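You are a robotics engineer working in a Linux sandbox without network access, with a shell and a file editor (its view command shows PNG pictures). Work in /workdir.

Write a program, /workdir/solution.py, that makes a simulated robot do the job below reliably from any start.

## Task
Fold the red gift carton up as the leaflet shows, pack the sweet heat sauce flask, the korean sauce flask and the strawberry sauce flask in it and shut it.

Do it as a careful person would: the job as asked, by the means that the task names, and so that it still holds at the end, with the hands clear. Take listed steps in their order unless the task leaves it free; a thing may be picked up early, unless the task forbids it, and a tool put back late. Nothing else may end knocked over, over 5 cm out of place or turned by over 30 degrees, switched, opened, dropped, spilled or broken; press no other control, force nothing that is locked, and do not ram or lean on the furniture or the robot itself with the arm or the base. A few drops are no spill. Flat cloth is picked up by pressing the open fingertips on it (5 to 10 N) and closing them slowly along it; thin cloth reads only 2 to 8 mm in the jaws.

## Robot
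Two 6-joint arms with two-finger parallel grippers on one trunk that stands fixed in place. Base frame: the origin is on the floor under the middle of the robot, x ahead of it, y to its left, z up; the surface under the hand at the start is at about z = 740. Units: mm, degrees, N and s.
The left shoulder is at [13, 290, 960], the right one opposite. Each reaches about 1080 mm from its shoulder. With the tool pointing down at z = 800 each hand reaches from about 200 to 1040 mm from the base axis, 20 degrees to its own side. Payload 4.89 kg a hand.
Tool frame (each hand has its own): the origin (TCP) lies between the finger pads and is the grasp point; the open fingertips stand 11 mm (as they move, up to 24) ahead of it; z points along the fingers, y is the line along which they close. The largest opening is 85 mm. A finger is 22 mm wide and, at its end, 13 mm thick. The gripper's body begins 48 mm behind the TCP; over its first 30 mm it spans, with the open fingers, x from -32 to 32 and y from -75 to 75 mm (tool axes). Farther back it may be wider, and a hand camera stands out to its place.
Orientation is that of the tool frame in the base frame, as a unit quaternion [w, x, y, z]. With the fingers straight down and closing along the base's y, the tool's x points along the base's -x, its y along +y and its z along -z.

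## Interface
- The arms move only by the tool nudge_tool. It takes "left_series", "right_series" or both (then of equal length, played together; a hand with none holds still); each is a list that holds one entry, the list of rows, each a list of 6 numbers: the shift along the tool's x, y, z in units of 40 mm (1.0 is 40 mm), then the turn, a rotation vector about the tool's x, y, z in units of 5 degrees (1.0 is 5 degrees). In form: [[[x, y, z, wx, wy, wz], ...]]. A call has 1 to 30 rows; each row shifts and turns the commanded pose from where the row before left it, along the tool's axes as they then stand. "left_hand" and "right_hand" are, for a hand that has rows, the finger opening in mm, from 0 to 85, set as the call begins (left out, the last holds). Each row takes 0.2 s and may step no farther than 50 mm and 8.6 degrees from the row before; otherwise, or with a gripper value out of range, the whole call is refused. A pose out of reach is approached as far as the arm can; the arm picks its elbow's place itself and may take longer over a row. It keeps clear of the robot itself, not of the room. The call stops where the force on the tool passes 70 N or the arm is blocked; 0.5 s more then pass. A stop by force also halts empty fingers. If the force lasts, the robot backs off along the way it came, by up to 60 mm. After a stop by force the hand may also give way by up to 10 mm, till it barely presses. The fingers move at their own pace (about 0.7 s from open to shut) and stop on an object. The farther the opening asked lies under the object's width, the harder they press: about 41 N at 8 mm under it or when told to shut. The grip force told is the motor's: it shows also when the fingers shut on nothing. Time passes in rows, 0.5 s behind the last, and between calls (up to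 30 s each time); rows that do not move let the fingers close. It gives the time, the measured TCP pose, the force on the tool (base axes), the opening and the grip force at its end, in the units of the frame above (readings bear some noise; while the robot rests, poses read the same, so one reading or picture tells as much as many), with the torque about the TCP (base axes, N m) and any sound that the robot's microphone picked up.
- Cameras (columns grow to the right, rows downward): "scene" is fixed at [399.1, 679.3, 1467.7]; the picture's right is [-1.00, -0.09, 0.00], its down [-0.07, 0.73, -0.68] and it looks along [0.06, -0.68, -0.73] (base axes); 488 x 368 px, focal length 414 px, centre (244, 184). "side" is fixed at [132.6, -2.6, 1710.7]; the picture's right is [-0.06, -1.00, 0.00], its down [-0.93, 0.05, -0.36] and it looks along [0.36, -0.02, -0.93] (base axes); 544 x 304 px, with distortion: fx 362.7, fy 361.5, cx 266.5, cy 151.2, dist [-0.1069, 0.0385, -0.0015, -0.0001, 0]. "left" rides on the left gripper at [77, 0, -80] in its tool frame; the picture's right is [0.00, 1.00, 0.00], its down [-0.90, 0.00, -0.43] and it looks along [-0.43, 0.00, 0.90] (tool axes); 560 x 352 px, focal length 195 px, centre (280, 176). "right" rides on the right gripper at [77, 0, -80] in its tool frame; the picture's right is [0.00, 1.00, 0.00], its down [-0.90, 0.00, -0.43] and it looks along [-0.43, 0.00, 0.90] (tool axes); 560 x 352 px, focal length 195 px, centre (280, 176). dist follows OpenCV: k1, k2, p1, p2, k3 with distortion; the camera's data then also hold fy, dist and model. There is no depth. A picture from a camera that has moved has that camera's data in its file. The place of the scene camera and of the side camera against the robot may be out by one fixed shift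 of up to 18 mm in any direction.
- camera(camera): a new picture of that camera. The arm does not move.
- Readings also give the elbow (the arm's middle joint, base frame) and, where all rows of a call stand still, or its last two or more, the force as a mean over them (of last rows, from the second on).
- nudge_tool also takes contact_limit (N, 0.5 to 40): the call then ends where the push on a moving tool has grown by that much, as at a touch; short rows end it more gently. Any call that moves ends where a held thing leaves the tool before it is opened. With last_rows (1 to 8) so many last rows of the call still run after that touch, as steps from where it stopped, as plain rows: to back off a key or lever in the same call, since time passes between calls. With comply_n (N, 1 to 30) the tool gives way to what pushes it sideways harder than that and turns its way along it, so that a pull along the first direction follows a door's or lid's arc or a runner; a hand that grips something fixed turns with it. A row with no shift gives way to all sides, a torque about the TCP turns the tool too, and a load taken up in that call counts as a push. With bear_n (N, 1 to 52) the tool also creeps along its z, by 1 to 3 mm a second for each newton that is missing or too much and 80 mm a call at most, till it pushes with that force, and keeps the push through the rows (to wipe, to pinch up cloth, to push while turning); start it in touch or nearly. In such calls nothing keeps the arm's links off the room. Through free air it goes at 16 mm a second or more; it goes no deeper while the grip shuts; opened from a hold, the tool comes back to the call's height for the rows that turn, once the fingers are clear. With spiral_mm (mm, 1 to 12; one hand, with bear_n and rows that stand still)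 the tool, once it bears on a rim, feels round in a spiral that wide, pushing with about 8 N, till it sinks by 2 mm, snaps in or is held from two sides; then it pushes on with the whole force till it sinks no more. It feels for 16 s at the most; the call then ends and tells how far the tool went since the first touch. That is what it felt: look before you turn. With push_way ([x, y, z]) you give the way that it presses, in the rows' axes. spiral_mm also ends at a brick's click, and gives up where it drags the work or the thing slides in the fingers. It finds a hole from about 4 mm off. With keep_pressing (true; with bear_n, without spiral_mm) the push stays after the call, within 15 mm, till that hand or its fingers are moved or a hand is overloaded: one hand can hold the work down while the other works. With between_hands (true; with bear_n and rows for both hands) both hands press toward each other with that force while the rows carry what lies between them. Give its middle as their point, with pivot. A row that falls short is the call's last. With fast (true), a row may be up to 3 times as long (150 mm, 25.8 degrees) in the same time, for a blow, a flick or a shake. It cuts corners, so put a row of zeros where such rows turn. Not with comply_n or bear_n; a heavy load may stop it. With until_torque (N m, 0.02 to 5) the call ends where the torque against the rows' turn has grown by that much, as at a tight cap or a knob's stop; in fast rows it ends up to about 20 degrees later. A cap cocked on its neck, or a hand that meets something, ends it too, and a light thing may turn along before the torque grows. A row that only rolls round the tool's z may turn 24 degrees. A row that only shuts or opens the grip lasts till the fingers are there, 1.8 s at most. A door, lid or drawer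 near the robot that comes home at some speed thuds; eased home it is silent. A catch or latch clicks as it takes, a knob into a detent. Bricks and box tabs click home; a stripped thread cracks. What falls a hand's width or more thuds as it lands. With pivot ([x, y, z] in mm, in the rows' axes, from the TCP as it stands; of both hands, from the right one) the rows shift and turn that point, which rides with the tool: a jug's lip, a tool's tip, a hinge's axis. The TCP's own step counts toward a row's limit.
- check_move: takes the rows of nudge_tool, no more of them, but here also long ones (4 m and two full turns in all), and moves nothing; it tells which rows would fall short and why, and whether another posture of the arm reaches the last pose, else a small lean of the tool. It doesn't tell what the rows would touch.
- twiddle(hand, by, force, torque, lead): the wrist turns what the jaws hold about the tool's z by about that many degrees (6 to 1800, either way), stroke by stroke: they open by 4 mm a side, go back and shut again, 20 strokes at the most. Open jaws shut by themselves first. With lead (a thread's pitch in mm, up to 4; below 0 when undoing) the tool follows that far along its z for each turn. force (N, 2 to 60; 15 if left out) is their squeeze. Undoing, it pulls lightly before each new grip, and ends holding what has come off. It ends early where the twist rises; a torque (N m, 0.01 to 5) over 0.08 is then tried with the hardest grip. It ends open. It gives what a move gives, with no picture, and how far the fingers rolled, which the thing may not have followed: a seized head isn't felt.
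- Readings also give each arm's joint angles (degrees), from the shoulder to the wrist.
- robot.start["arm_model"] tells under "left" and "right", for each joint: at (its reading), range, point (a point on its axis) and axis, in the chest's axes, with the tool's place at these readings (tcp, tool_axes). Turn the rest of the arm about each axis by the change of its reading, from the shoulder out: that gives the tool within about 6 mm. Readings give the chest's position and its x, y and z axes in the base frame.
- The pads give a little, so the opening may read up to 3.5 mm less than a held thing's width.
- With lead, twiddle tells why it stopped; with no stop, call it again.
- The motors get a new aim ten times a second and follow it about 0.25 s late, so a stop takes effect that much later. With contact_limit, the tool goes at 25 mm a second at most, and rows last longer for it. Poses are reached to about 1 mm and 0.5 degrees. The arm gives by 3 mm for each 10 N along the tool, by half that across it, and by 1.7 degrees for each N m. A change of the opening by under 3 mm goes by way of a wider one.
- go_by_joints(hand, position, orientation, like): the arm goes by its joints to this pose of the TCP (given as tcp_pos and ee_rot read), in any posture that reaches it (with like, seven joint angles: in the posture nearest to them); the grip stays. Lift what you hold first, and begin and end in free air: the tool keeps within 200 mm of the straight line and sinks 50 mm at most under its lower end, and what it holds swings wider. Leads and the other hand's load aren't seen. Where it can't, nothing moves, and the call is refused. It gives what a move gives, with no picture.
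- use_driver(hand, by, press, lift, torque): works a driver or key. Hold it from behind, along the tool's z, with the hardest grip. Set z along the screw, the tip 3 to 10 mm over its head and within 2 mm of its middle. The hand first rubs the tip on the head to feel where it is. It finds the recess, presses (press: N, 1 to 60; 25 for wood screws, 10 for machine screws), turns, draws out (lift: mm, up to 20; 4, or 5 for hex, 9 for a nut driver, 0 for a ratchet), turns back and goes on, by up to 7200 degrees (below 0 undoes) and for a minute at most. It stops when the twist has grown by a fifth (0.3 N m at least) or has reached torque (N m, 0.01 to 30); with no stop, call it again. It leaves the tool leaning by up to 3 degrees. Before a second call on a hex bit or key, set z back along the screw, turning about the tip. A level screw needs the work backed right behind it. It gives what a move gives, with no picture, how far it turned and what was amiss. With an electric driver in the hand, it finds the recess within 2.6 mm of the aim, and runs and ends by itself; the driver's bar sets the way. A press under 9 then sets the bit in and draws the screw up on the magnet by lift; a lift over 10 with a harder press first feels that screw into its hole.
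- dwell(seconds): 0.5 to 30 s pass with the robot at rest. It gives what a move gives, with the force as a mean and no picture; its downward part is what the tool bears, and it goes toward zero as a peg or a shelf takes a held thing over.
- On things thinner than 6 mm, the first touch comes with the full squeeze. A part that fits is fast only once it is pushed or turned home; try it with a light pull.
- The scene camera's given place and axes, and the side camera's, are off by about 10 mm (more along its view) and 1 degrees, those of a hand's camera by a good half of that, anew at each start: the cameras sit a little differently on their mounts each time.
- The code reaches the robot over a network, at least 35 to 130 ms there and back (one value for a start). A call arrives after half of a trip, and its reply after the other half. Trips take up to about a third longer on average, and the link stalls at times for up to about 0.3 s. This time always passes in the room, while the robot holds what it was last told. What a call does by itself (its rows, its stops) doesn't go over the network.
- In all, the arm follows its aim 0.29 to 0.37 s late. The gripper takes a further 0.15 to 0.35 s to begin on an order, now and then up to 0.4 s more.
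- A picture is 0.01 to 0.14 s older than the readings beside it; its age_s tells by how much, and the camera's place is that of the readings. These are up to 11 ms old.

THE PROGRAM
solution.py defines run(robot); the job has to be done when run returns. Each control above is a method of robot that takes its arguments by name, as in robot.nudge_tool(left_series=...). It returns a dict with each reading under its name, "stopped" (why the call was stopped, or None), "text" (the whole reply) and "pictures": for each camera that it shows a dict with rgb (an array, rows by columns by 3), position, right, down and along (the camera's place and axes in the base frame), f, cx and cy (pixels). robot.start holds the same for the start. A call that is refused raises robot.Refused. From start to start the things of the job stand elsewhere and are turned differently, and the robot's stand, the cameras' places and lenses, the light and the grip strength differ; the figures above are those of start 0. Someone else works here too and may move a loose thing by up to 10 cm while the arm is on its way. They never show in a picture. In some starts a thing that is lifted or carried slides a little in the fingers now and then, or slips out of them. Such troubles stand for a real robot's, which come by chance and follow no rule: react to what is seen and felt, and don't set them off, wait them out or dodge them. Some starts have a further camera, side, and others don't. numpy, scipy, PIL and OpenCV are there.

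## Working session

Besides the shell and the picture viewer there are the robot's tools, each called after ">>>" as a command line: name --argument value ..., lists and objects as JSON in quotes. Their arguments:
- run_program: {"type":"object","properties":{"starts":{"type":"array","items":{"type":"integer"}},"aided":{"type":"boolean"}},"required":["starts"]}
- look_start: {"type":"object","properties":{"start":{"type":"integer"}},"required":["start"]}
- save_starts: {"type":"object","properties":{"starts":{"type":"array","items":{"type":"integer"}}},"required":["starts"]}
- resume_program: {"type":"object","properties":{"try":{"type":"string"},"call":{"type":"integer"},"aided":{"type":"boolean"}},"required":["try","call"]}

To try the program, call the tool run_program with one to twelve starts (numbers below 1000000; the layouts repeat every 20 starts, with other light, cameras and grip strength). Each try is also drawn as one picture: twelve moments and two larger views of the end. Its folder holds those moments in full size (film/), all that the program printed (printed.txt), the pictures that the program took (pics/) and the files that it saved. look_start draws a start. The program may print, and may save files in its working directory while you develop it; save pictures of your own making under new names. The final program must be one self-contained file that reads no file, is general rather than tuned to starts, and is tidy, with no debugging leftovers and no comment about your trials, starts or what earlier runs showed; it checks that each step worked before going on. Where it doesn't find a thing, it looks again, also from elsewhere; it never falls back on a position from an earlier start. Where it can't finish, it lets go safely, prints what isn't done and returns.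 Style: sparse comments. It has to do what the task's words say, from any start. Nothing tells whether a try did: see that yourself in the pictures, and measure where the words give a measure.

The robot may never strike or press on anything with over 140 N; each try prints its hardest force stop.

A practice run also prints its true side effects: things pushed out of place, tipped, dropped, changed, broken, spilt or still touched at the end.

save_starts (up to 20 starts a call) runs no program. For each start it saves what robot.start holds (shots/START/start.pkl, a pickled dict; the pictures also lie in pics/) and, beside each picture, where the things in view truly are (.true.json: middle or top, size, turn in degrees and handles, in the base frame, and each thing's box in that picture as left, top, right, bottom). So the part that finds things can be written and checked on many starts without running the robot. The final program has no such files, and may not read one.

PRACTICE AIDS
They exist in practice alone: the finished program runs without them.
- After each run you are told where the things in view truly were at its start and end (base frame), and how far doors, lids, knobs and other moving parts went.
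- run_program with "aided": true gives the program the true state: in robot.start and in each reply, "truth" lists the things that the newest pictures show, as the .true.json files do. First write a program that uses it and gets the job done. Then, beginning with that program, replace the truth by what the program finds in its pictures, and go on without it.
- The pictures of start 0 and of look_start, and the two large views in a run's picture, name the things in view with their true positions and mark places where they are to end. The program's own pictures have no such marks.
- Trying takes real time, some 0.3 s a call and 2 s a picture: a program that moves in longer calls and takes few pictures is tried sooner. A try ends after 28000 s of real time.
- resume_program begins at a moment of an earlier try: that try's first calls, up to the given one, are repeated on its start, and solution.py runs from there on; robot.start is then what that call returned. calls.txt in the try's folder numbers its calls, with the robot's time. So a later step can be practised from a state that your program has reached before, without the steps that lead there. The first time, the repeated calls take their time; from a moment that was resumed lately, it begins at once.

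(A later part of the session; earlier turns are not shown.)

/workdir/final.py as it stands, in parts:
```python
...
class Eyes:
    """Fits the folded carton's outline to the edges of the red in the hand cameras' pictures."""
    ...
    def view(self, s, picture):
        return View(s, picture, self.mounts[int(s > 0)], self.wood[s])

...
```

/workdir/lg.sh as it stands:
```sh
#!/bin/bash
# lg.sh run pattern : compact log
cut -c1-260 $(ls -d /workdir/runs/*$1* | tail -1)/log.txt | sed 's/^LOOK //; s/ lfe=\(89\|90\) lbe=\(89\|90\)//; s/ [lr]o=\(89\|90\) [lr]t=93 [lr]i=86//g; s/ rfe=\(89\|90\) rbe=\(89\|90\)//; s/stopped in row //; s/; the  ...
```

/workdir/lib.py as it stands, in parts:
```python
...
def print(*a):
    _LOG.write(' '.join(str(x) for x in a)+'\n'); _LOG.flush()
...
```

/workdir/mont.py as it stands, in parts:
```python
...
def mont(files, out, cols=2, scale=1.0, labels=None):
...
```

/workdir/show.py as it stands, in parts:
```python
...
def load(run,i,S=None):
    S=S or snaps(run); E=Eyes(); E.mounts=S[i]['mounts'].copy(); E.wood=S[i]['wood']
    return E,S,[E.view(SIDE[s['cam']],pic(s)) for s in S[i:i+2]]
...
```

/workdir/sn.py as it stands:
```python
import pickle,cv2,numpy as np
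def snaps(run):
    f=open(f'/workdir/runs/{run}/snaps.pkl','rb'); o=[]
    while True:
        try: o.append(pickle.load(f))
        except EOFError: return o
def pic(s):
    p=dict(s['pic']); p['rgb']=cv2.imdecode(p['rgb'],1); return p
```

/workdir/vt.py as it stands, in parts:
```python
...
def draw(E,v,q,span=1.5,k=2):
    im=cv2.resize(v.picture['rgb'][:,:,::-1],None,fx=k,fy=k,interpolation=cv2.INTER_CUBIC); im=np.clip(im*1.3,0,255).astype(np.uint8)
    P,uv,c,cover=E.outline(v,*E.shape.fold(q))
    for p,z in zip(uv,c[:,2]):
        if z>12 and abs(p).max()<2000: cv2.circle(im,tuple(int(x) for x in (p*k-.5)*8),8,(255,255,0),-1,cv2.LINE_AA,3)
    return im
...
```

```bash
cd /workdir && for r in 046_start200 046_start207 046_start213 046_start217 047_start201 047_start205 047_start211; do echo == $r; ./lg.sh $r | grep -E "^ ?(pinch_flap|back_wall)" | tail -12 | cut -c1-150; done
```

```text
== 046_start200
pinch_flap:780 p18 t87 0.91 [509.2 257.5 -86.6] moved 4 err [-0.5 0.2] 0.4 | fl=28
 pinch_flap:781 go l [-0.6 234.9 36.9] F [-0.2 2.1 0.5] g 50.9 other [10.7 -4.1 36.3]
 pinch_flap:782 grip l [0. 232.2 33.3] F [0.6 -0.9 0.8] g 2.6 other [10.4 -3.8 36. ]
 back_wall:805 go l [-0.8 -70.9 158. ] F [-0.7 0. 2.6] g 2.6 other [7.5 -2.9 35.4]
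 back_wall:806 go l [0. 129.7 183.8] F [-1.9 2.4 3.9] g 2.6 other [8.6 -3.8 35.7]
 back_wall:807 go l [0.8 127.8 149.4] F [-0.5 1.4 -0.2] g 26.0 other [7.4 -2.6 36.3]
 back_wall:808 go l [0.3 122.9 150.5] F [1.9 1.4 2.8] g 2.7 other [7.4 -3.4 36.3]
 back_wall:811 go l [-0.2 0.3 137.5] F [-1.2 0.9 30.4] g 3.2 other [6.1 -1.5 34.9]
 back_wall:812 go l [-0.1 -0.6 108.4] F [-0.6 3.1 40.7] g 3.2 other [6.3 -2.5 35.5]
 back_wall:813 go l [0. 111.4 135.2] F [0.8 0.5 3. ] g 3.2 other [7.7 -3.2 36.1]
 back_wall:815 go l [-98.9 159.7 224. ] F [-0.1 -0.1 -0.6] g 39.9 other [7.2 -4. 35.6]
back_wall:817 p20 t122 0.95 [510.1 258.8 -86.8] moved 2 err [0.3 1.1] 0.2 | ba=85 li=-41 lbe=-37 rbe=-42
== 046_start207
pinch_flap:780 p18 t78 0.93 [436.1 303.5 -67.8] moved 5 err [-0.5 0.3] 0.2 | fl=26
 pinch_flap:781 go l [0.2 234.8 37.5] F [-1. 2.3 0.4] g 50.8 other [6.9 -5.9 34.2]
 pinch_flap:782 grip l [0.6 231.5 33.3] F [0.3 -0.9 0.5] g 2.6 other [7.2 -5.7 34.8]
 back_wall:805 go l [-0.7 -70. 156.6] F [0.6 1.4 0.5] g 3.5 other [7. -4.9 35.5]
 back_wall:806 go l [0.5 130.3 181.8] F [-0.4 -1.3 -1.3] g 2.9 other [6.4 -4.5 34.9]
 back_wall:807 go l [0.6 125.8 149.6] F [-0.5 -0.5 -0.4] g 25.9 other [8.6 -4.1 35.2]
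 back_wall:808 go l [-0.5 121.5 149. ] F [-0.4 0.5 1.6] g 2.7 other [7.2 -5. 35.1]
 back_wall:811 go l [-0.3 0.5 136.4] F [-7.1 0.3 29.5] g 3.4 other [5.2 -3.7 32.7]
 back_wall:812 go l [-0.3 -0.5 108.5] F [-8.3 2.9 41.3] g 3.4 other [5.5 -4.4 33.8]
 back_wall:813 go l [0.1 112.8 138.2] F [-2.4 0.2 3.6] g 3.4 other [5.3 -5.3 34.3]
 back_wall:815 go l [-99.6 160.6 223.6] F [0.2 0.5 -0.1] g 39.7 other [5. -4.3 34.6]
back_wall:817 p20 t112 0.90 [436.9 304.7 -68.1] moved 2 err [0.6 0.7] -0.1 | ba=84 li=-39 lbe=-37 rbe=-42
== 046_start213
pinch_flap:780 p22 t102 0.93 [491.8 349.9 -60.8] moved 3 err [-0. -0.2] 0.2 | fl=30
 pinch_flap:781 go l [-0.4 234.9 36.9] F [-0.4 2.2 0.6] g 50.3 other [8. -5. 34.9]
 pinch_flap:782 grip l [0.8 230.8 33.3] F [1.1 -2.2 0.3] g 2.7 other [7.3 -4.6 34.6]
 back_wall:805 go l [0.3 -68.7 156. ] F [-0.5 1.4 -1.5] g 2.7 other [4.6 -4.4 34.8]
 back_wall:806 go l [0.6 129.8 183.2] F [-0.6 -2.1 -3.1] g 3.1 other [4.7 -6.1 35.1]
 back_wall:807 go l [-0. 125.3 149.4] F [0.1 0.8 -0.4] g 26.1 other [5.3 -5.1 34.2]
 back_wall:808 go l [-0.1 122.3 149.4] F [-1.6 1.4 2.7] g 3.1 other [4.8 -5. 34.7]
 back_wall:811 go l [0.1 -0.4 136.6] F [-2.5 -0.3 26.9] g 3.1 other [4.2 -4. 34.6]
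 back_wall:812 go l [0.2 -2.4 109.1] F [-4.1 2.7 40.6] g 3.1 other [4.6 -4.1 33.9]
 back_wall:813 go l [-0. 113.7 137.1] F [-0.4 0.3 1.9] g 3.6 other [4.9 -5.6 36.1]
 back_wall:815 go l [-99. 161.2 223.5] F [0.3 -0.4 0.2] g 40.1 other [4.5 -4.5 34.9]
back_wall:817 p24 t136 0.94 [491.5 352.6 -60.8] moved 3 err [-0.8 -0.2] 0.2 | ba=83 li=-38 lbe=-37 rbe=-41
== 046_start217
pinch_flap:780 p18 t91 0.96 [539.9 242.3 -82.6] moved 6 err [1.8 0.6] 0.4 | fl=27
 pinch_flap:781 go l [0.1 235.7 37.4] F [0.7 2.7 -0.5] g 50.3 other [10.2 -4.4 35. ]
 pinch_flap:782 grip l [1.1 231.5 33.9] F [1.6 -2.5 0.5] g 2.6 other [8.9 -4.3 34.6]
 back_wall:805 go l [0.7 -71.8 156.9] F [-4.6 -3.1 4.9] g 3.5 other [7.7 -3.6 34.2]
 back_wall:806 go l [-1. 129.5 183. ] F [-1.5 -1.3 -0.9] g 3.1 other [7. -5.2 34.2]
 back_wall:807 go l [2. 127.2 150.4] F [0.2 -0.2 -0.6] g 25.9 other [7.2 -3.7 33.7]
 back_wall:808 go l [-0.1 122.6 150.1] F [3.1 2. 4. ] g 3.0 other [7.4 -4.5 34.2]
 back_wall:811 go l [-0.2 -0.1 137.9] F [1.4 1.3 30.1] g 3.0 other [6.5 -3.3 33.3]
 back_wall:812 go l [0. -0.6 108.4] F [1.4 4.1 41.2] g 3.7 other [6.1 -4. 33.3]
 back_wall:813 go l [-0.6 112.4 135.6] F [-1.6 -0.1 3.7] g 3.7 other [6.3 -4.1 33.6]
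 back_wall:815 go l [-99.1 158.3 224.2] F [-0.2 -0.5 0.1] g 40.0 other [6.5 -3.7 33.7]
back_wall:817 p20 t125 0.96 [539.6 246. -82.4] moved 4 err [0.2 1.6] 0.6 | ba=84 li=-41 lbe=-38 rbe=-41
== 047_start201
 pinch_flap:789 grip l [0.2 233.2 33.8] F [0.5 -0.9 0.9] g 2.6 other [7.7 -4.9 35.1]
 back_wall:812 go l [-0.8 -70.4 158.6] F [0.9 -1.7 3.5] g 2.6 other [7.3 -3.8 34.6]
 back_wall:813 go l [0.4 130.7 184.8] F [-1.1 0.8 2.8] g 3.2 other [6. -5.6 35.7]
 back_wall:814 go l [-0.7 123.9 148.5] F [0.1 0.7 0. ] g 26.1 other [4.1 -3.3 37.5]
 back_wall:815 go l [-0.5 121.9 148.8] F [0.4 -1.1 0.2] g 3.3 other [4.6 -4. 37. ]
 back_wall:818 go l [-1. 0.2 136.2] F [-13.5 0.5 27.2] g 3.3 other [6.2 -2.9 36.7]
 back_wall:819 go l [-0.2 -0.5 108.6] F [-15. 2.9 40.3] g 3.8 other [5.2 -3.4 36.1]
 back_wall:820 go l [-0.4 -5.4 125.9] F [-2.3 0.9 9.8] g 3.3 other [5.1 -3.8 36.6]
 back_wall:821 go l [-0.4 -4.3 107.4] F [-5.5 3.7 41.1] g 3.3 other [4.5 -3.3 36.1]
 back_wall:822 go l [0.3 112.5 132.9] F [0. 0.9 3.4] g 3.4 other [4.5 -4. 37.4]
 back_wall:824 go l [-100.4 159.2 225.1] F [0.9 -0.1 0.2] g 40.0 other [4.2 -4. 37. ]
back_wall:826 p20 t133 0.95 [430.1 270.2 -69.6] moved 2 err [-1.1 0.5] 0.4 | ba=91 li=-45 lbe=-42 rbe=-44
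== 047_start205
 pinch_flap:789 grip l [0.8 232.2 33.5] F [0.6 -2.1 0.1] g 3.2 other [8.9 -4.2 34.4]
 back_wall:812 go l [-0.2 -70.7 156.8] F [0.3 2. -1.7] g 3.2 other [7.4 -4.2 34.6]
 back_wall:813 go l [1.4 129.9 180.7] F [-0.5 -0.6 -1.5] g 3.0 other [6.6 -5.7 34. ]
 back_wall:814 go l [-0. 126.1 149.5] F [-0. 1.1 -0.4] g 25.8 other [6. -4.3 34.6]
 back_wall:815 go l [-0.3 121.8 149.4] F [-1.3 0.8 1.8] g 2.7 other [6.2 -4.5 34.4]
 back_wall:818 go l [-0.4 0.7 136.2] F [-0.6 0.1 27.4] g 3.0 other [6. -4.4 33.7]
 back_wall:819 go l [-0.4 0.3 108. ] F [-2.8 3.3 41.6] g 3.8 other [5.6 -4.1 33.2]
 back_wall:820 go l [-0.5 -7.2 125.6] F [0.4 1.7 10.5] g 3.1 other [6.1 -4.1 33.1]
 back_wall:821 go l [-0.6 -7. 108. ] F [-2.4 3.2 42.5] g 2.9 other [5.4 -4. 33.2]
 back_wall:822 go l [-0.5 113.5 134.4] F [-2.5 0.4 3.1] g 3.7 other [5.7 -3.9 35.3]
 back_wall:824 go l [-98.9 160.9 221.8] F [-0.1 0.3 0.4] g 39.8 other [4.8 -4.5 34.6]
back_wall:826 p24 t140 0.91 [461. 257.4 -86.5] moved 4 err [-0.3 1. ] -0.5 | ba=91 li=-45 lbe=-41 rbe=-42
== 047_start211
 pinch_flap:789 grip l [-0.7 231.6 33.7] F [0.7 -1.9 0.4] g 2.9 other [8.3 -4. 35.6]
 back_wall:812 go l [-1.4 -70.3 156.3] F [-2.1 2.1 -0.9] g 3.1 other [5.9 -4.3 35.1]
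 back_wall:813 go l [1.5 130.8 182.1] F [-3.3 -0.3 0.4] g 2.7 other [6.1 -4.5 35.6]
 back_wall:814 go l [-0.7 128. 148.5] F [0. 0. -0.1] g 26.2 other [5.7 -4.3 35.6]
 back_wall:815 go l [-0.6 119.7 149.7] F [0.8 1.2 2.3] g 3.1 other [5.9 -4.3 35.5]
 back_wall:818 go l [-0.3 0.4 136.1] F [-5.3 0.7 26.7] g 3.3 other [5.6 -3.5 34.8]
 back_wall:819 go l [-0.5 -0.9 108.4] F [-6. 2.9 40.6] g 3.9 other [5.3 -3.5 34.5]
 back_wall:820 go l [-0.6 -5.1 124.3] F [0.2 1.7 13.5] g 2.9 other [4.9 -4.8 35. ]
 back_wall:821 go l [-0.8 -4.4 107.4] F [-2.3 3.7 42.2] g 2.9 other [5. -4.2 34.8]
 back_wall:822 go l [-0.5 112.8 132. ] F [-2.7 0.4 3.5] g 3.7 other [4.4 -4.7 35.1]
 back_wall:824 go l [-100.3 158.5 221.9] F [-0.4 -0.4 0.7] g 40.0 other [5.3 -4.2 35.4]
back_wall:826 p32 t177 0.96 [556.7 255.8 -85.4] moved 3 err [0.3 0.7] -0.4 | ba=91 li=-45 lbe=-41 rbe=-42
```

```bash
cd /workdir && ./lg.sh 047_start216 | grep -nE "^ ?(pinch_flap|back_wall|raise_edge|STOP|TXT|CALIB|hold_side)" | head -50 | cut -c1-190; ls runs/047_start216 runs/047_start216/pics 2>/dev/null| head -20
```

```text
30:CALIB [450.6 209.4 -60.6] [5.7 -2.3 -6.4 0.5 -0.1 0.1 -0.1 -0.7 -1.4 -0.2 -0.6 0.2]
31: pinch_flap:780 approach r [7.4 11.2 19.4] F [0.6 0.5 0.1] g 0.0
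32: pinch_flap:780 approach l [-0.9 305.5 16.8] F [0.4 0.3 0.1] g 0.1
33:pinch_flap:780 p16 t48 0.95 [451.2 209.2 -60.5] moved 1 err [-0.1 0.2] 0.5 |
34: pinch_flap:781 hold_down r [7.8 12. 9.6] F [-0.1 1. 0.7] g 0.0
35: pinch_flap:781 hold_down r [7.7 11.6 7. ] F [2.8 -2.9 18.1] g 0.0
36: pinch_flap:781 hold_down r [7.7 11.7 6.9] F [5.6 -7.1 30.4] g 0.0
37: pinch_flap:781 hold_down r [7.7 11.8 6.8] F [8.3 -9.1 37.2] g 0.0
38: raise_edge:671 go l [0.3 303.9 4.2] F [-0.3 -0.3 0.5] g 0.1 other [8.5 -8.1 37.2]
39: raise_edge:672 go l [0.3 303.5 -0.1] F [-0.5 -1.5 2.8] g 0.1
40: raise_edge:674 go r [7.5 12.7 6.5] F [5.4 -7.4 24.5] g 0.0
41: raise_edge:674 go r [7.3 13. 6.4] F [10.3 -11.5 35.8] g 0.0
42: raise_edge:674 go l [0.2 298.1 1.6] F [0.7 9.4 0.4] g 0.1 other [10.3 -11.8 36.5]
43: raise_edge:680 go l [-0.3 296. 23.6] F [-1.4 15. 1.6] g 0.1 other [8. -12.9 36.4]
44: raise_edge:680 go l [-0.5 279.9 46. ] F [-1.9 7. 3.6] g 0.1 other [8.3 -12.1 36.3]
45: raise_edge:680 go l [-0.4 266.2 57. ] F [-2.9 7.7 8.7] g 0.1 other [9. -10.8 36.7]
46: raise_edge:684 go l [0.7 309.6 53.3] F [-0.4 0.3 -0.2] g 0.1 other [9.2 -10.6 37.3]
48: pinch_flap:785 travel l [0.1 271.8 53.3] F [-0.4 0.1 -0.6] g 49.8
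49: pinch_flap:785 travel r [140.3 0.6 20.4] F [0.2 -0.5 0.9] g 0.0
50: hold_side:771 travel r [140.3 0.7 19.3] F [0.3 -0.2 1. ] g 0.0
51: hold_side:773 go r [141.5 -1.1 20.9] F [0. -0. -0.1] g 64.1
52: hold_side:774 hold_down r [142.1 -0.5 9.6] F [0.7 -0. -0.1] g 64.1
53: hold_side:774 hold_down r [141.6 0.4 7.6] F [4.8 -2.6 19.4] g 66.5
54: hold_side:774 hold_down r [141.5 0.8 7.1] F [6.7 -4.8 28.1] g 70.1
55: hold_side:774 hold_down r [141.2 0.7 6.9] F [6. -6.2 34.4] g 72.3
56:pinch_flap:787 p18 t86 0.98 [451.7 210.9 -60.6] moved 2 err [-0.5 1.1] 0.4 | fl=27
57: pinch_flap:788 go l [0.1 237.6 38.9] F [-1.8 2.9 0.2] g 50.5 other [7.7 -5.1 34.7]
58: pinch_flap:789 grip l [0.9 233.2 35.2] F [0.5 -1.5 0.8] g 3.0 other [5.9 -5.7 35.1]
59: back_wall:812 go l [0.6 -72.7 154.9] F [2.2 -3.2 5.8] g 3.0 other [3.7 -5.7 35.4]
60: back_wall:813 go l [-0.7 130.2 184.4] F [-0.1 -1.1 -2.6] g 3.0 other [3.8 -6.3 36.6]
61: back_wall:814 go l [-0.9 127.1 148.2] F [0.5 0.9 0.9] g 25.9 other [3.5 -5.3 35.8]
62: back_wall:815 go l [0.4 120.9 149. ] F [-1. 1.2 1.6] g 3.2 other [2.9 -5.3 36.3]
63: back_wall:818 go l [0.3 -1.9 127.5] F [2.5 0.4 5.8] g 7.8 other [4.2 -4.6 36.3]
64: back_wall:819 go l [-0.1 -10.3 48.5] F [2.4 1.2 5. ] g 3.1 other [2.6 -5. 36. ]
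65: back_wall:820 go l [0.2 -1.9 124.2] F [-1.7 0. 0. ] g 3.1 other [2.6 -3.7 35.4]
66: back_wall:821 go l [-0.3 -10.2 46.7] F [0.1 0.9 2.9] g 2.9 other [2.5 -4.8 36.1]
67: back_wall:822 go l [1. 118.1 137.8] F [-0.4 -0.6 -0.4] g 2.9 other [2.3 -4.2 36.4]
68: back_wall:824 go l [-98.7 158.3 224.5] F [-0.1 -0. 0.1] g 40.0 other [2.3 -4.3 35.9]
69:back_wall:826 p20 t128 0.65 [451.8 212.5 -60.7] moved 2 err [-0. 1. 0.] 0.3 | ba=86(41) li=-40(59) fl=0(-47) lbe=-40 rbe=-39(0)
91: raise_edge:671 go r [-31. -138.9 4.7] F [0.7 -0.3 -0.6] g 0.1 other [-12.5 -5. 40.5]
92: raise_edge:672 go r [-30.8 -139.3 -0.2] F [-0.5 0.6 0.6] g 0.1 other [-2.2 -2.5 6.1]
93: raise_edge:674 go l [-39.7 0.7 9.2] F [-4.1 -5.2 32.2] g 49.7
94: raise_edge:674 go l [-39.7 0.9 9.1] F [-5.4 -7.7 38.6] g 49.7
95: raise_edge:674 go r [-30.7 -132. -0. ] F [2. -8.7 2.4] g 0.1 other [-5.1 -4.4 38.3]
96: raise_edge:680 go r [-30.3 -127.7 23.7] F [1.6 -12.4 0.4] g 0.1 other [-3.7 -0.1 37.4]
97: raise_edge:680 go r [-30.5 -111.5 50.1] F [3.2 -7.4 2.6] g 0.1 other [-3.5 0.5 37. ]
98: raise_edge:680 go r [-30.8 -95.6 62.5] F [2.3 -7.9 8.4] g 0.1 other [-3.9 0.8 37. ]
99: raise_edge:684 go r [-28.8 -146.4 58.4] F [-0.8 0.1 0.3] g 0.1 other [-3.4 1. 37.9]
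101: hold_side:771 travel l [-141.7 1.1 22.1] F [0. 0.2 0.1] g 44.3
102: hold_side:773 go l [-141.1 -0.7 20. ] F [0.2 -0.2 -0. ] g 64.5
runs/047_start216:
calls.txt
film
film.png
log.txt
pics
printed.txt
snaps.pkl
solution.py

runs/047_start216/pics:
000_left.json
000_left.png
000_right.json
000_right.png
000_scene.json
000_scene.png
000_side.json
000_side.png
002_left.json
```

```bash
cd /workdir && ls runs/047_start216/film; cat runs/047_start216/printed.txt | tail -5; sed -n 40,75p runs/047_start216/calls.txt | cut -c1-150; cat mont.py
```

```text
00_0s.png
01_29s.png
02_48s.png
03_66s.png
04_83s.png
05_103s.png
06_126s.png
07_156s.png
08_184s.png
09_221s.png
10_261s.png
11_299s.png
Stopped: the left back ear does not stay in. Not done: fold the ears in, raise the outer walls, lock the inner walls, pack the sweet heat flask, pack the korean flask, pack the strawberry flask, fold the wings, fold the tuck flap, shut the lid.
40 62.4 s nudge_tool
41 66.3 s nudge_tool
42 68.6 s nudge_tool
43 70.3 s nudge_tool
44 71.5 s nudge_tool
45 72.4 s nudge_tool
46 77.3 s nudge_tool
47 78.2 s nudge_tool
48 79.5 s nudge_tool
49 80.4 s nudge_tool
50 83.1 s nudge_tool
51 84.6 s nudge_tool
52 86.8 s nudge_tool
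53 86.9 s camera
54 87.0 s camera
55 89.3 s nudge_tool
56 91.4 s nudge_tool
57 96.6 s nudge_tool
58 99.5 s nudge_tool
59 102.8 s nudge_tool
60 104.7 s nudge_tool
61 109.2 s nudge_tool
62 113.3 s nudge_tool
63 117.9 s nudge_tool
64 122.0 s nudge_tool
65 125.8 s nudge_tool
66 128.9 s nudge_tool
67 128.9 s camera
68 129.0 s camera
69 131.5 s nudge_tool
70 136.4 s nudge_tool
71 136.5 s camera
72 136.6 s camera
73 137.7 s nudge_tool
74 139.6 s nudge_tool
75 143.2 s nudge_tool
import sys, cv2, numpy as np
def mont(files, out, cols=2, scale=1.0, labels=None):
    ims=[cv2.imread(f) if isinstance(f,str) else f for f in files]
    ims=[cv2.resize(i,None,fx=scale,fy=scale,interpolation=cv2.INTER_CUBIC) for i in ims]
    h=max(i.shape[0] for i in ims); w=max(i.shape[1] for i in ims)
    rows=(len(ims)+cols-1)//cols
    M=np.zeros((rows*h,cols*w,3),np.uint8)
    for k,i in enumerate(ims):
        r,c=divmod(k,cols); M[r*h:r*h+i.shape[0],c*w:c*w+i.shape[1]]=i
        if labels: cv2.putText(M,str(labels[k]),(c*w+4,r*h+16),cv2.FONT_HERSHEY_SIMPLEX,0.5,(0,255,255),1)
    cv2.imwrite(out,M)
if __name__=='__main__':
    out=sys.argv[1]; cols=int(sys.argv[2]); sc=float(sys.argv[3]); fs=sys.argv[4:]
    mont(fs,out,cols,sc,[f[-28:] for f in fs])
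```

```bash
cd /workdir && python3 mont.py v/a.png 2 1.4 runs/047_start216/film/05_103s.png runs/047_start216/film/06_126s.png; python3 -c "
import cv2; print(cv2.imread('runs/047_start216/film/05_103s.png').shape)"
```

```text
(400, 640, 3)
```

View /workdir/v/a.png

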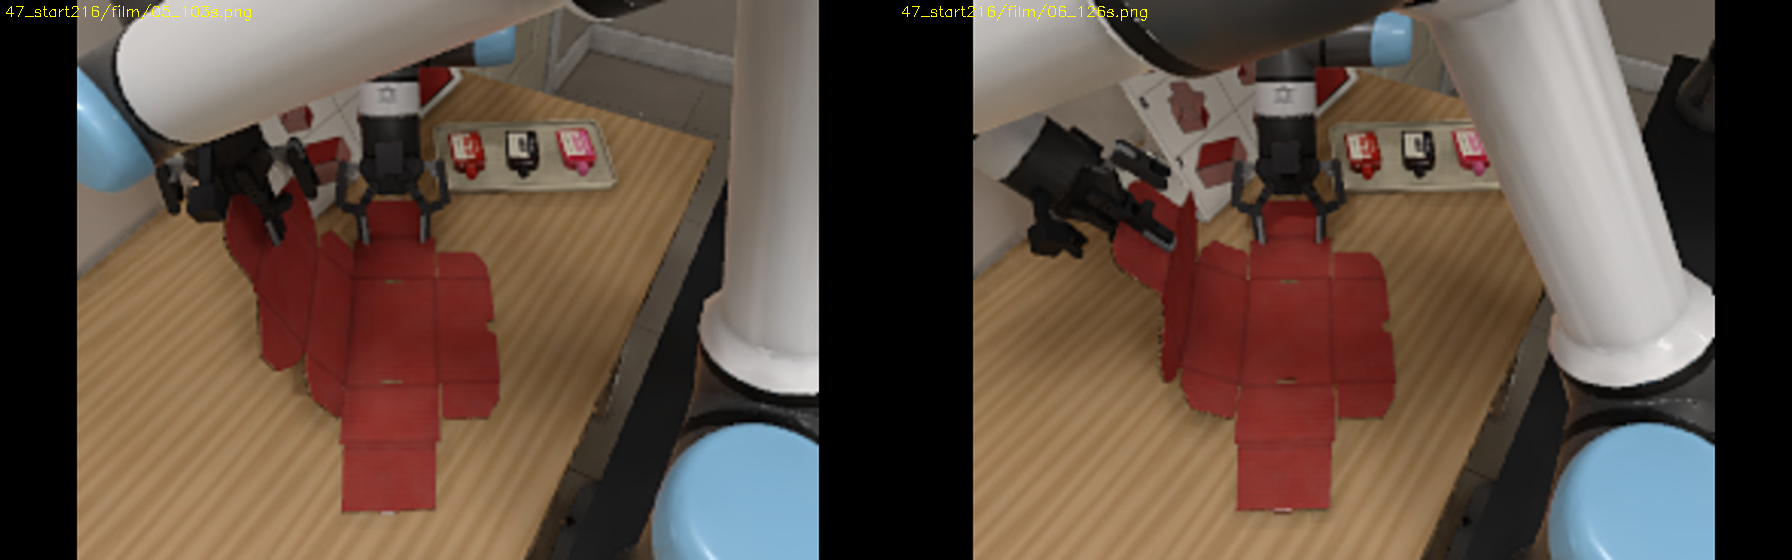

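```bash
cd /workdir && cat vt.py | head -40; cat runs/047_start216/pics/000_scene.json | head -c 600
```

```text
exec(open('/workdir/final.py').read())
import time,sys,pickle,json,glob
from sn import *; from mont import mont
np.set_printoptions(precision=1,suppress=True,linewidth=220)
SIDE={'left':L,'right':R}
NAMES={'front':'front wall','back':'back wall','lid':'lid','flap':'tuck flap'}
for h in SIDE:
    for a,b in {'front ear':'front ear','back ear':'back ear','wing':'lid wing','outer':'outer wall','top':'wall top','inner':'inner wall'}.items(): NAMES[h+' '+a]=h+' '+b
def true_q(E,S,i):
    q=np.zeros(19)
    for s in S[:i+1]:
        for t in s['truth'] or []:
            if t['name']=='red gift carton': q[:3]=*t['centre'][:2],t['yaw']
    for a,b in NAMES.items(): q[E.shape.index[a]]=S[i]['known'].get(b) or 0
    return q
def draw(E,v,q,span=1.5,k=2):
    im=cv2.resize(v.picture['rgb'][:,:,::-1],None,fx=k,fy=k,interpolation=cv2.INTER_CUBIC); im=np.clip(im*1.3,0,255).astype(np.uint8)
    P,uv,c,cover=E.outline(v,*E.shape.fold(q))
    for p,z in zip(uv,c[:,2]):
        if z>12 and abs(p).max()<2000: cv2.circle(im,tuple(int(x) for x in (p*k-.5)*8),8,(255,255,0),-1,cv2.LINE_AA,3)
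    return im
def calib(run,S=None):
    S=S or snaps(run); E=Eyes()
    sv=[E.view(SIDE[s['cam']],pic(s)) for s in S if s['tag']=='survey']
    t=time.time(); q=np.zeros(19); q[:2]=500,200
    q=E.search(sv,q,280,range(-180,180,6),14); t1=time.time()-t
    q=E.fit(sv,q,np.r_[20,20,6,np.full(16,.01)],True)[0]
    E.learn_wood(sv,q); i=[i for i,s in enumerate(S) if s['tag']=='survey'][0]
    print(run,'survey',q[:3],true_q(E,S,i)[:3],'%.1fs'%t1,E.mounts.ravel(),E.wood[L]*100,E.wood[R]*100)
    I=[i for i,s in enumerate(S) if s['tag']=='travel first'][:6]
    V=[E.view(SIDE[S[i]['cam']],pic(S[i])) for i in I]; tq=true_q(E,S,I[0]); t=time.time()
    q,sd,share,score=E.fit(V,tq+np.r_[3,-3,1,np.zeros(16)],np.r_[20,20,6,np.full(16,.01)],True)
    print('   calib',q[:3],tq[:3],sd[:3]*10,E.mounts.ravel(),'%.2f %d %.1fs'%(share,score,time.time()-t),[round(float(np.median(abs(E.edges(v,q,1.5)[0]))),2) for v in V])
    return E,S,V,q
if __name__=='__main__':
    for run in sys.argv[1:]: E,S,V,q=calib(run)
    mont([draw(E,v,q) for v in V[:4]],'v/a.png',2,1)
{"position": [137.3, 681.5, 1435.0], "right": [-0.8884, -0.4592, 0.0], "down": [-0.3333, 0.6449, -0.6878], "along": [0.3158, -0.611, -0.7259], "f": 482.0, "cx": 244.0, "cy": 184.0, "age_s": 0.034}
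```

```bash
cd /workdir && cat > fv.py <<'E'
from vt import *
def film(run,name,q3,sets,crop=None,k=2.5):
    E=Eyes(); d=json.load(open('runs/%s/pics/000_scene.json'%run)); im=cv2.imread('runs/%s/film/%s'%(run,name))[:,55:585]
    d['rgb']=cv2.resize(im,(488,368),interpolation=cv2.INTER_CUBIC)[:,:,::-1].copy(); d['position']=np.array(d['position'])
    v=E.view(L,d); out=[]
    for s in sets:
        q=np.zeros(19); q[:3]=q3
        for n,a in s.items(): q[E.shape.index[n]]=a
        o=draw(E,v,q,k=k)
        if crop: o=o[int(crop[1]*k):int(crop[3]*k),int(crop[0]*k):int(crop[2]*k)]
        out.append(o)
    mont(out,'v/a.png',3,1,[str(list(s.values())) for s in sets])
if __name__=='__main__':
    film('047_start216','05_103s.png',(451.7,210.9,-60.6),[dict(back=b,lid=l,flap=f) for b,l,f in((63,3,10),(50,25,0),(40,45,-20))],(60,70,300,350))
E
python3 fv.py
```

```text
(no output)
```

View /workdir/v/a.png

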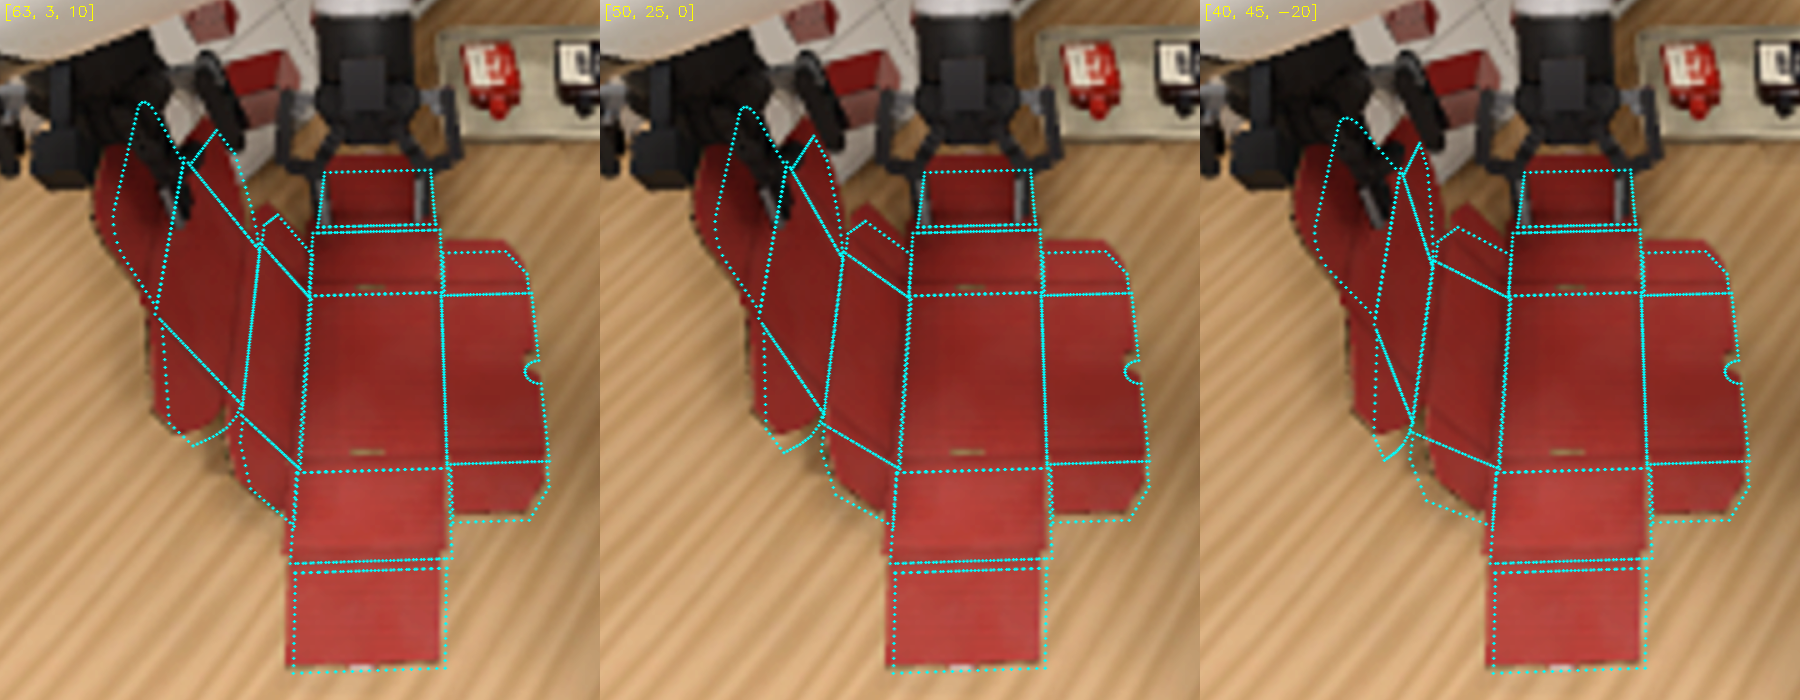

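```bash
cd /workdir && for r in 047_start205 047_start201 ; do echo == $r; ./lg.sh $r | awk '/^roll/{f=1} /seek|FAILED/{if(f)exit} f' | cut -c1-175; done
```

```text
== 047_start205
roll:962 p64 t394 0.90 [528.8 252.3 -87.1] moved 1 err [1.8 1.7] -0.1 | fr=76 ba=75 li=-48 lfe=77 lbe=75(78) lo=34 li=25 rfe=71(75) rbe=75 ro=35 ri=26
 roll:964 go r [232.7 -0.5 72.9] F [-0.4 0.1 0.2] g 66.0 other [-3.3 -4.9 40.5]
 roll:965 go r [208.5 0.6 73.7] F [-0.4 0.4 0.1] g 66.0 other [-2.8 -4.8 41.7]
 swing:921 go r [66.1 -0.3 68.7] F [0.5 -0. 1.2] g 66.0 other [-3.3 -4.8 40.4]
 roll:967 go r [63.5 0.1 60.1] F [-0.6 0.1 1.3] g 48.4 other [-2.1 -5.1 40.5]
 lift:649 go l [-30.4 -3.4 14.4] F [-0.2 0.8 0.8] g 0.1
 seat:972 approach l [-84.8 43. 91.6] F [0. 0.7 0.6] g 29.9
seat:972 p66 t405 0.91 [528.5 252.9 -87.2] moved 1 err [1.2 1.4] -0.2 | fr=76 ba=75 li=-47 lfe=77 lbe=75 lo=36 li=22(26) rfe=90 rbe=91 ro=87 rt=11 ri=95(99)
 seat:973 go l [-84.2 32. 49.6] F [0.1 -0. -0.3] g 29.9
 seat:974 go l [-81.9 31.3 49.3] F [0.2 -0.8 0.4] g 2.8
 seat:975 go l [-81.2 15.2 41.5] F [-0.8 -1.2 4.7] g 2.8
 seat:977 go l [-81.3 21.5 46.3] F [-0.8 -0.7 -0.3] g 2.8
 seat:978 go l [-81.3 21.3 91.9] F [0.3 0.2 -0.3] g 26.0
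seat:980 p68 t416 0.92 [525.9 252.5 -86.9] moved 3 err [0.6 0.9] 0.1 | fr=77 ba=83 li=-47 lfe=77 lbe=76 lo=36 li=19(26) rfe=90 rbe=91 ro=84 rt=10 ri=94(100)
 seat:972 approach l [-85.2 -40.5 91.2] F [-0.5 0.2 0.3] g 29.8
seat:972 p70 t417 0.85 [526.7 254.9 -86.8] moved 3 err [-1.8 1.8] 0.2 | fr=76 ba=85 li=-50 lfe=78 lbe=79 lo=35 li=21(26) rfe=90 rbe=91 ro=83 rt=10 ri=94(101)
 seat:973 go l [-85.6 -32. 49.7] F [-0. -0.3 0.1] g 29.8
 seat:974 go l [-80.8 -30.8 49.4] F [-0.3 -0.2 0.2] g 3.1
 seat:975 go l [-80.5 -16.4 42.1] F [-0.2 0. 0.2] g 3.1
 seat:977 go l [-80.4 -20. 45.9] F [-0.3 0. -0.4] g 3.1
 seat:978 go l [-80.1 -20. 91.4] F [0. -1.1 0.3] g 25.7
seat:980 p72 t427 0.91 [527.6 254.9 -87.5] moved 3 err [-0.9 1.6] 0.5 | fr=86 ba=85 li=-50 lfe=78 lbe=79 lo=35 li=22(26) rfe=90 rbe=91 ro=82 rt=10 ri=94(101)
 inner_walls:1028 travel l [-29.5 -0.9 19.6] F [-0.6 -1.2 0.4] g 0.0
 inner_walls:1029 hold_down l [-30.2 -1.3 4.5] F [0.4 -0.7 -0.1] g 0.0
 inner_walls:1029 hold_down l [-30.2 -1.3 2.5] F [-3.1 -7. 30.4] g 0.0
 inner_walls:1029 hold_down l [-30.1 -1.2 2.5] F [-3.4 -8. 36. ] g 0.0
 tuck:985 go r [62.3 0. 37. ] F [0.2 0.2 0.3] g 48.4 other [-3.8 -8.2 35. ]
 tuck:987 go r [69. 0.9 33.3] F [-2.3 0.3 -0.2] g 36.1 other [-2.5 -6.8 36.3]
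 tuck:987 go r [72.9 -0.1 34.6] F [-5.4 1.9 -0.4] g 25.2 other [-2.2 -7.2 36.7]
 STOP 2 (right hand): the held thing left the tool
 tuck:987 go l [-29.6 -0.3 2.4] F [-3.4 -7.3 31.7] g 0.0
 tuck:987 go l [-29.6 -0.2 2.4] F [-3.3 -8.8 37.4] g 0.0
 tuck:987 go r [77.2 -0.3 33.6] F [-3.8 -1.1 -0.8] g 17.4 other [-3.5 -7.7 37.4]
 STOP 4 (right hand): the held thing left the tool
 tuck:988 go l [-29.5 0.4 2.5] F [-1.4 -9.3 31.7] g 0.0
 tuck:988 go l [-29.5 0.6 2.4] F [-1.3 -10.5 37.6] g 0.0
 STOP 3 (right hand): the held thing left the tool
 tuck:988 go l [-30.3 1.4 2.4] F [-3.4 -8. 31.1] g 0.0
 tuck:988 go l [-30.2 1.6 2.4] F [-4.9 -11.4 38.1] g 0.0
 tuck:988 go r [78.4 20.5 26.1] F [-1.4 -2.1 2.6] g 17.0 other [-4.5 -10.6 38. ]
 bear:992 go r [78.3 20.8 13.6] F [-0.9 -1.7 13.2] g 17.9 other [-4.6 -9.4 36.8]
 bear:992 go r [78.3 20.8 13.4] F [0.4 -1.9 19.8] g 17.9 other [-4.5 -8.9 36.6]
 bear:992 go r [78.8 21.2 13.2] F [5.1 -5.2 45. ] g 17.1 other [-4.6 -7. 35.2]
 bear:992 go r [80. 21.2 13.3] F [0.4 -2. 23.5] g 14.9 other [-4.2 -8. 36.2]
 bear:992 go r [79.4 21. 12.9] F [4.9 -3.7 42.6] g 14.7 other [-4.2 -6.7 35.1]
 latch:1004 go r [78.8 21.8 13.5] F [-2.4 11.6 16.7] g 17.9 other [-5.1 -8.2 37.2]
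 bear:992 go r [78.8 21.4 13.2] F [1.8 7.8 26.9] g 17.9 other [-3.8 -7.1 36.1]
 bear:992 go r [79. 21. 12.7] F [5.4 5.2 45.7] g 17.2 other [-3.9 -6.3 35.1]
 bear:992 go r [79.6 20.9 12.9] F [2.3 6.7 30.7] g 15.6 other [-3.7 -6.5 36. ]
 STOP 7 (right hand): the held thing left the tool
 bear:992 go r [79.6 22. 12.9] F [5.8 3.2 30.7] g 14.1 other [-0.4 -1.2 6.7]
 bear:992 go l [-30.2 4.5 2.6] F [-4.3 -2.3 28.8] g 0.0 other [7.2 0.9 46.5]
 bear:992 go l [-30.1 4.5 2.5] F [-4.3 -4.3 36.9] g 0.0 other [6.7 1.4 46.9]
 bear:992 go r [79.3 21.6 12.4] F [7.2 1.4 48.1] g 14.4 other [-4.4 -4. 36.6]
 latch:1004 go r [79.7 21.9 13.1] F [-1.7 12.7 16.3] g 17.2 other [-2.7 -5.5 38.8]
 bear:992 go r [79.8 21.6 13.2] F [-1.7 10.9 14.8] g 17.2 other [-3.2 -5.5 38.5]
 bear:992 go r [80.1 21.3 12.7] F [4.8 5.8 45.7] g 13.7 other [-3.7 -4.2 37.3]
 bear:992 go r [81.4 20.9 12.9] F [0.4 9.2 15.2] g 11.0 other [-3.2 -5.7 38.7]
 bear:992 go r [79.2 20.8 12.3] F [6. 4. 37.4] g 14.6 other [-3.6 -4.3 37.2]
 latch:1004 go r [80.1 20.6 12.6] F [-0. 13.2 21. ] g 17.4 other [-3.2 -5.9 39.5]
 bear:992 go r [79.7 20.2 12.4] F [1.2 12.2 33.2] g 17.4 other [-3.2 -4.8 38.2]
 bear:992 go r [80.3 20. 12. ] F [5.2 6.6 44.7] g 14.0 other [-3.1 -4.3 37.2]
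 bear:992 go r [80.8 19.8 12.1] F [4.1 9.4 35.1] g 12.9 other [-3.1 -4.9 38. ]
 bear:992 go r [79.9 19.5 11.8] F [4. 7.5 46.9] g 13.9 other [-3.4 -4.1 37.4]
 latch:1004 go r [80.4 19.2 12.7] F [-4.6 16.1 18.8] g 17.1 other [-2.9 -6. 38.2]
== 047_start201
roll:962 p60 t402 0.86 [511.9 266.6 -88.7] moved 1 err [2.4 -0.1] -0.7 | fr=77 ba=75 li=-53 lfe=77 lbe=76 lo=36 li=29 rfe=72 rbe=80 ro=37 ri=23
 roll:964 go r [231.7 0.3 73.5] F [0.1 -0.2 -0.1] g 66.3 other [-3.7 -6.5 39.4]
 roll:965 go r [207.5 -0.2 74. ] F [0.2 -0.7 -0.7] g 66.3 other [-2.9 -5.3 38.1]
 swing:921 go r [66.9 -0.9 68.1] F [-0.2 0.2 1.1] g 67.1 other [-2.3 -4. 38.4]
 roll:967 go r [62.6 -0.1 60.4] F [0.1 -0.6 0.9] g 47.9 other [-2.9 -4.9 39.2]
 lift:649 go l [-31. -1. 14.3] F [0.2 -0. 0.3] g 0.1
 seat:972 approach l [-85.5 41.5 91.1] F [-0. -0.3 -0.1] g 29.7
seat:972 p62 t414 0.91 [512.6 267.5 -88.6] moved 1 err [0.5 0.6] -0.6 | fr=76 ba=76 li=-54 lfe=77 lbe=77 lo=37 li=21(26) rfe=91 rbe=90 ro=89 rt=12(16) ri=95
 seat:973 go l [-87. 31.2 49.6] F [0.3 -0.1 -0.8] g 29.7
 seat:974 go l [-79.6 30.6 49.6] F [-0.6 0.2 -0.2] g 3.0
 seat:975 go l [-81.6 16.3 41.8] F [-0.7 0.1 -0.3] g 2.9
 seat:977 go l [-82. 21.2 46.8] F [0.9 0.2 -0.9] g 2.9
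 seat:978 go l [-80.9 21.7 91.6] F [-0.3 -0.1 0.5] g 25.9
seat:980 p64 t425 0.93 [510.6 268.3 -87.9] moved 4 err [-0.4 -0.3] 0.1 | fr=76 ba=83 li=-54 lfe=76 lbe=79 lo=37 li=20(26) rfe=91 rbe=90 ro=85 rt=11 ri=95
 seat:972 approach l [-86.2 -39.8 90.7] F [-0.2 -1.1 0.1] g 30.0
seat:972 p66 t427 0.91 [512. 268.2 -87.5] moved 2 err [-0.2 1. ] 0.5 | fr=75 ba=85 li=-55 lfe=76 lbe=80 lo=36 li=22(26) ro=86 rt=13 ri=95
 seat:973 go l [-85.1 -32.1 49.9] F [-0.4 -0.2 0.1] g 30.0
 seat:974 go l [-81.1 -30.7 49.1] F [-0.6 -0.6 0.1] g 3.1
 seat:975 go l [-81.2 -15.4 41.6] F [0.4 0.4 -0.2] g 3.1
 seat:977 go l [-81.9 -18.8 44.8] F [0.1 -0.1 -0.5] g 3.1
 seat:978 go l [-81.3 -18.4 90.1] F [0.7 -0.9 0.3] g 25.7
seat:980 p68 t437 0.96 [515. 268.1 -88.8] moved 6 err [-0. 1. 0.] 0.2 | fr=84 ba=84 li=-56 lfe=76 lbe=81 lo=36 li=20(26) ro=86 rt=13 ri=95
 inner_walls:1028 travel l [-30.7 -0.4 21.2] F [-1.1 -0.5 0.6] g 0.0
 inner_walls:1029 hold_down l [-30.7 -0.2 4.3] F [0.7 -0.3 2.7] g 0.0
 inner_walls:1029 hold_down l [-30.8 -0.1 2.5] F [-2.9 -5. 28.9] g 0.0
 inner_walls:1029 hold_down l [-30.8 0. 2.4] F [-1.9 -6.5 38.3] g 0.0
 tuck:985 go r [62.3 1.3 35. ] F [-1. -1.2 1.6] g 48.1 other [-1.4 -6.3 38.7]
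 tuck:987 go r [68.5 -1.3 34. ] F [-1.2 -0.1 0.3] g 34.3 other [-2.4 -5.4 39. ]
 tuck:987 go r [72.8 -0.3 34.2] F [-3.8 -1.8 0.3] g 24.7 other [-1.7 -5.6 38.2]
 STOP 2 (right hand): the held thing left the tool
 tuck:987 go l [-31.1 0.7 2.6] F [-1.9 -7.2 29.9] g 0.0 other [2.5 1.2 2.1]
 tuck:987 go l [-31. 0.7 2.5] F [-4.2 -10.1 39. ] g 0.0 other [3.1 2.1 1.1]
 tuck:987 go r [76.7 -0.2 34.5] F [-3.6 1.5 -1. ] g 16.5 other [-3.5 -10.4 40. ]
 STOP 3 (right hand): the held thing left the tool
 tuck:988 go l [-31.1 2.4 2.4] F [-2.3 -4.2 27.1] g 0.0
 STOP 2 (right hand): the held thing left the tool
 tuck:988 go l [-30.9 2.6 2.8] F [1. -3.2 16.9] g 0.0
 tuck:988 go l [-30.8 2.7 2.4] F [-1.5 -7.9 33.6] g 0.0
 tuck:988 go l [-30.9 2.8 2.4] F [-1.3 -9. 39.3] g 0.0
 STOP 3 (right hand): the held thing left the tool
 tuck:988 go l [-31.3 3.7 2.6] F [-1.5 -7. 30.4] g 0.0 other [1.5 1.2 -2.9]
 tuck:988 go l [-31.4 3.7 2.5] F [-1.4 -8.5 36.8] g 0.0 other [1.2 1.6 -2.3]
 tuck:988 go r [78.6 21.5 25.4] F [-3.5 -2.2 2. ] g 16.2 other [-1.4 -6. 37.4]
 bear:992 go r [78.3 21. 14.2] F [-2.6 -1.2 10.7] g 17.5 other [-1.8 -5.7 35.8]
 bear:992 go r [78.3 21. 14.1] F [-1.9 -2. 19.5] g 17.5 other [-1.9 -5. 35.2]
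 bear:992 go r [79. 21.4 13.8] F [6.8 -7.1 45.5] g 14.6 other [-2.3 -3.6 33.9]
 bear:992 go r [80.8 21.5 13.7] F [1.5 -2. 20.9] g 11.1 other [-1.9 -4.4 35. ]
 bear:992 go r [78.7 22.2 13.3] F [5.2 -4.3 39.4] g 14.6 other [-2.2 -3.2 34.1]
 latch:1004 go r [78.7 21.7 13.6] F [0.9 8. 18.7] g 16.8 other [-3.1 -5.3 35.8]
 bear:992 go r [78.2 21.5 13.7] F [0.8 5.9 26.8] g 16.8 other [-2.4 -5.4 35.4]
 bear:992 go r [79.6 21. 13.2] F [7.4 2.8 42.9] g 12.4 other [-2.9 -4.7 34.5]
 bear:992 go r [80.8 21. 13.3] F [3.7 6.4 28.5] g 10.8 other [-2.4 -5.4 35.2]
 bear:992 go r [78.9 21.3 13.2] F [5.9 3.2 42.1] g 13.8 other [-3. -4.6 34.4]
 latch:1004 go r [79.3 21. 13.6] F [-2.1 10.7 20.9] g 16.8 other [-2.7 -5.9 35.7]
 bear:992 go r [79.3 20.5 13.9] F [-2.4 11.2 15.6] g 16.8 other [-2.2 -5.7 36. ]
 bear:992 go r [80.1 20.2 13.4] F [4.8 5.9 38.9] g 11.8 other [-2.4 -4.5 34.4]
 bear:992 go r [81.1 19.6 13.4] F [0.6 7.2 14.8] g 10.4 other [-1.8 -5.5 35.9]
 bear:992 go r [79.1 19.5 13.1] F [4.6 3.3 36.6] g 13.6 other [-2.5 -4.7 34.6]
 latch:1004 go r [79.8 19.7 13.8] F [-1.2 10.7 24. ] g 16.7 other [-1.7 -5.7 35.4]
 bear:992 go r [78.9 19.2 13.1] F [1.7 7.1 33.5] g 16.7 other [-2.2 -4.7 34.9]
 bear:992 go r [80.5 19.3 13.2] F [5.7 5.6 43.6] g 11.3 other [-2.5 -4.3 34.4]
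 TXT heard: click
 bear:992 go r [81.7 19.4 12.3] F [6.8 4.5 34.6] g 9.9 other [-2.9 -4.7 34.9]
 bear:992 go r [81.7 19.4 12.3] F [6.8 5.3 34.9] g 9.9 other [-2.8 -4.7 34.8]
 lift:649 go l [-28.8 3.1 13.9] F [0.2 -0.3 0. ] g 0.0 other [4.3 5.9 33.7]
 roll:962 approach l [-238.7 0.6 72.1] F [0.4 -0. 0.2] g 24.0 other [1.9 0.2 32.6]
roll:962 p70 t522 0.79 [514.2 269.1 -88.1] moved 3 err [-0.1 1.2] -0.1 tilt1 | fr=89 ba=85 li=-53 lfe=76 lbe=81 lo=35 li=22(25)(90)
 roll:964 go l [-235.3 -0.3 70.8] F [0.2 0.1 0.1] g 66.3 other [4.2 -5.2 38.2]
 roll:965 go l [-212.4 1.2 70.4] F [1.4 -0.1 0.3] g 66.1 other [4.6 -6.7 38.8]
 swing:921 go l [-66.7 0.4 68. ] F [-0.3 0.6 1.1] g 66.5 other [3.1 -3.9 35.9]
 roll:967 go l [-62.8 -0.5 60.5] F [-0.5 -0.9 0.9] g 48.4 other [1.9 -2.5 35.3]
 tuck:985 go l [-62.4 0.5 36.3] F [0.3 -0.1 2.2] g 48.8 other [2.9 0. 35.4]
 tuck:987 go l [-69.4 -0.6 33.6] F [1.8 -0.8 0.3] g 36.6 other [0.3 -0.5 35.6]
 tuck:987 go l [-72.5 0.2 33.7] F [5.5 -1.1 -1. ] g 24.9 other [1.3 0.2 34.5]
 STOP 2 (left hand): the held thing left the tool
 tuck:987 go l [-77. 0.1 32.6] F [4.9 -2.1 0. ] g 17.5 other [-1.4 -0.7 33.8]
 STOP 4 (left hand): the held thing left the tool
 tuck:988 go l [-78.5 19.6 26.2] F [2.4 -0.3 2.3] g 16.4 other [0.2 -4.9 35.8]
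 bear:992 go l [-78.7 19.7 13.4] F [4.4 -1.1 16.1] g 17.7 other [-2.7 0.8 33.5]
 bear:992 go l [-78.5 19.1 12.4] F [3.1 -2.7 44.7] g 16.1 other [-3.2 2.5 34.4]
 bear:992 go l [-81. 19.6 13.2] F [-1.8 -0.9 23.4] g 9.9 other [-2. 1.6 35.4]
 TXT heard: click
 bear:992 go l [-79.7 19.2 10.2] F [-1.1 -3.3 37.8] g 12.8 other [-1.7 1.7 34.9]
 unpress:1010 go l [-79.5 18.5 12.7] F [0.1 3.7 10.5] g 36.0 other [-0.7 1. 36.3]
 unpress:1011 go l [-75.9 -13.3 100.9] F [0.8 -0.6 0.5] g 36.0 other [0.6 4.6 33.9]
 unpress:1012 travel l [-234. -19.1 168.7] F [-0.8 0.4 0.2] g 36.0 other [-1.5 8.3 32.2]
inner_walls:1037 p72 t560 0.96 [515.1 269.2 -88.9] moved 3 err [0.8 1.1] 0.1 tilt1 | fr=86 ba=85 li=-52
 slide:1020 go r [79.7 17.1 11.3] F [-3. 2.9 17.5] g 9.3
 slide:1022 go r [80.5 15.6 12.3] F [-1.7 -0.1 3.8] g 9.3
 unpress:1010 go r [80.6 14.4 18.9] F [0.3 0.3 -0.5] g 36.7
 unpress:1011 go r [74.9 -12.4 100.7] F [0.4 0.2 -0.4] g 36.7
 unpress:1012 travel r [236.9 -20.2 169.6] F [0.5 -0.3 0.1] g 36.7
inner_walls:1040 p74 t570 0.93 [523.1 233.5 -88.2] moved 3 err [0.5 1.] -0.2 | fr=85 ba=84 li=-51
```

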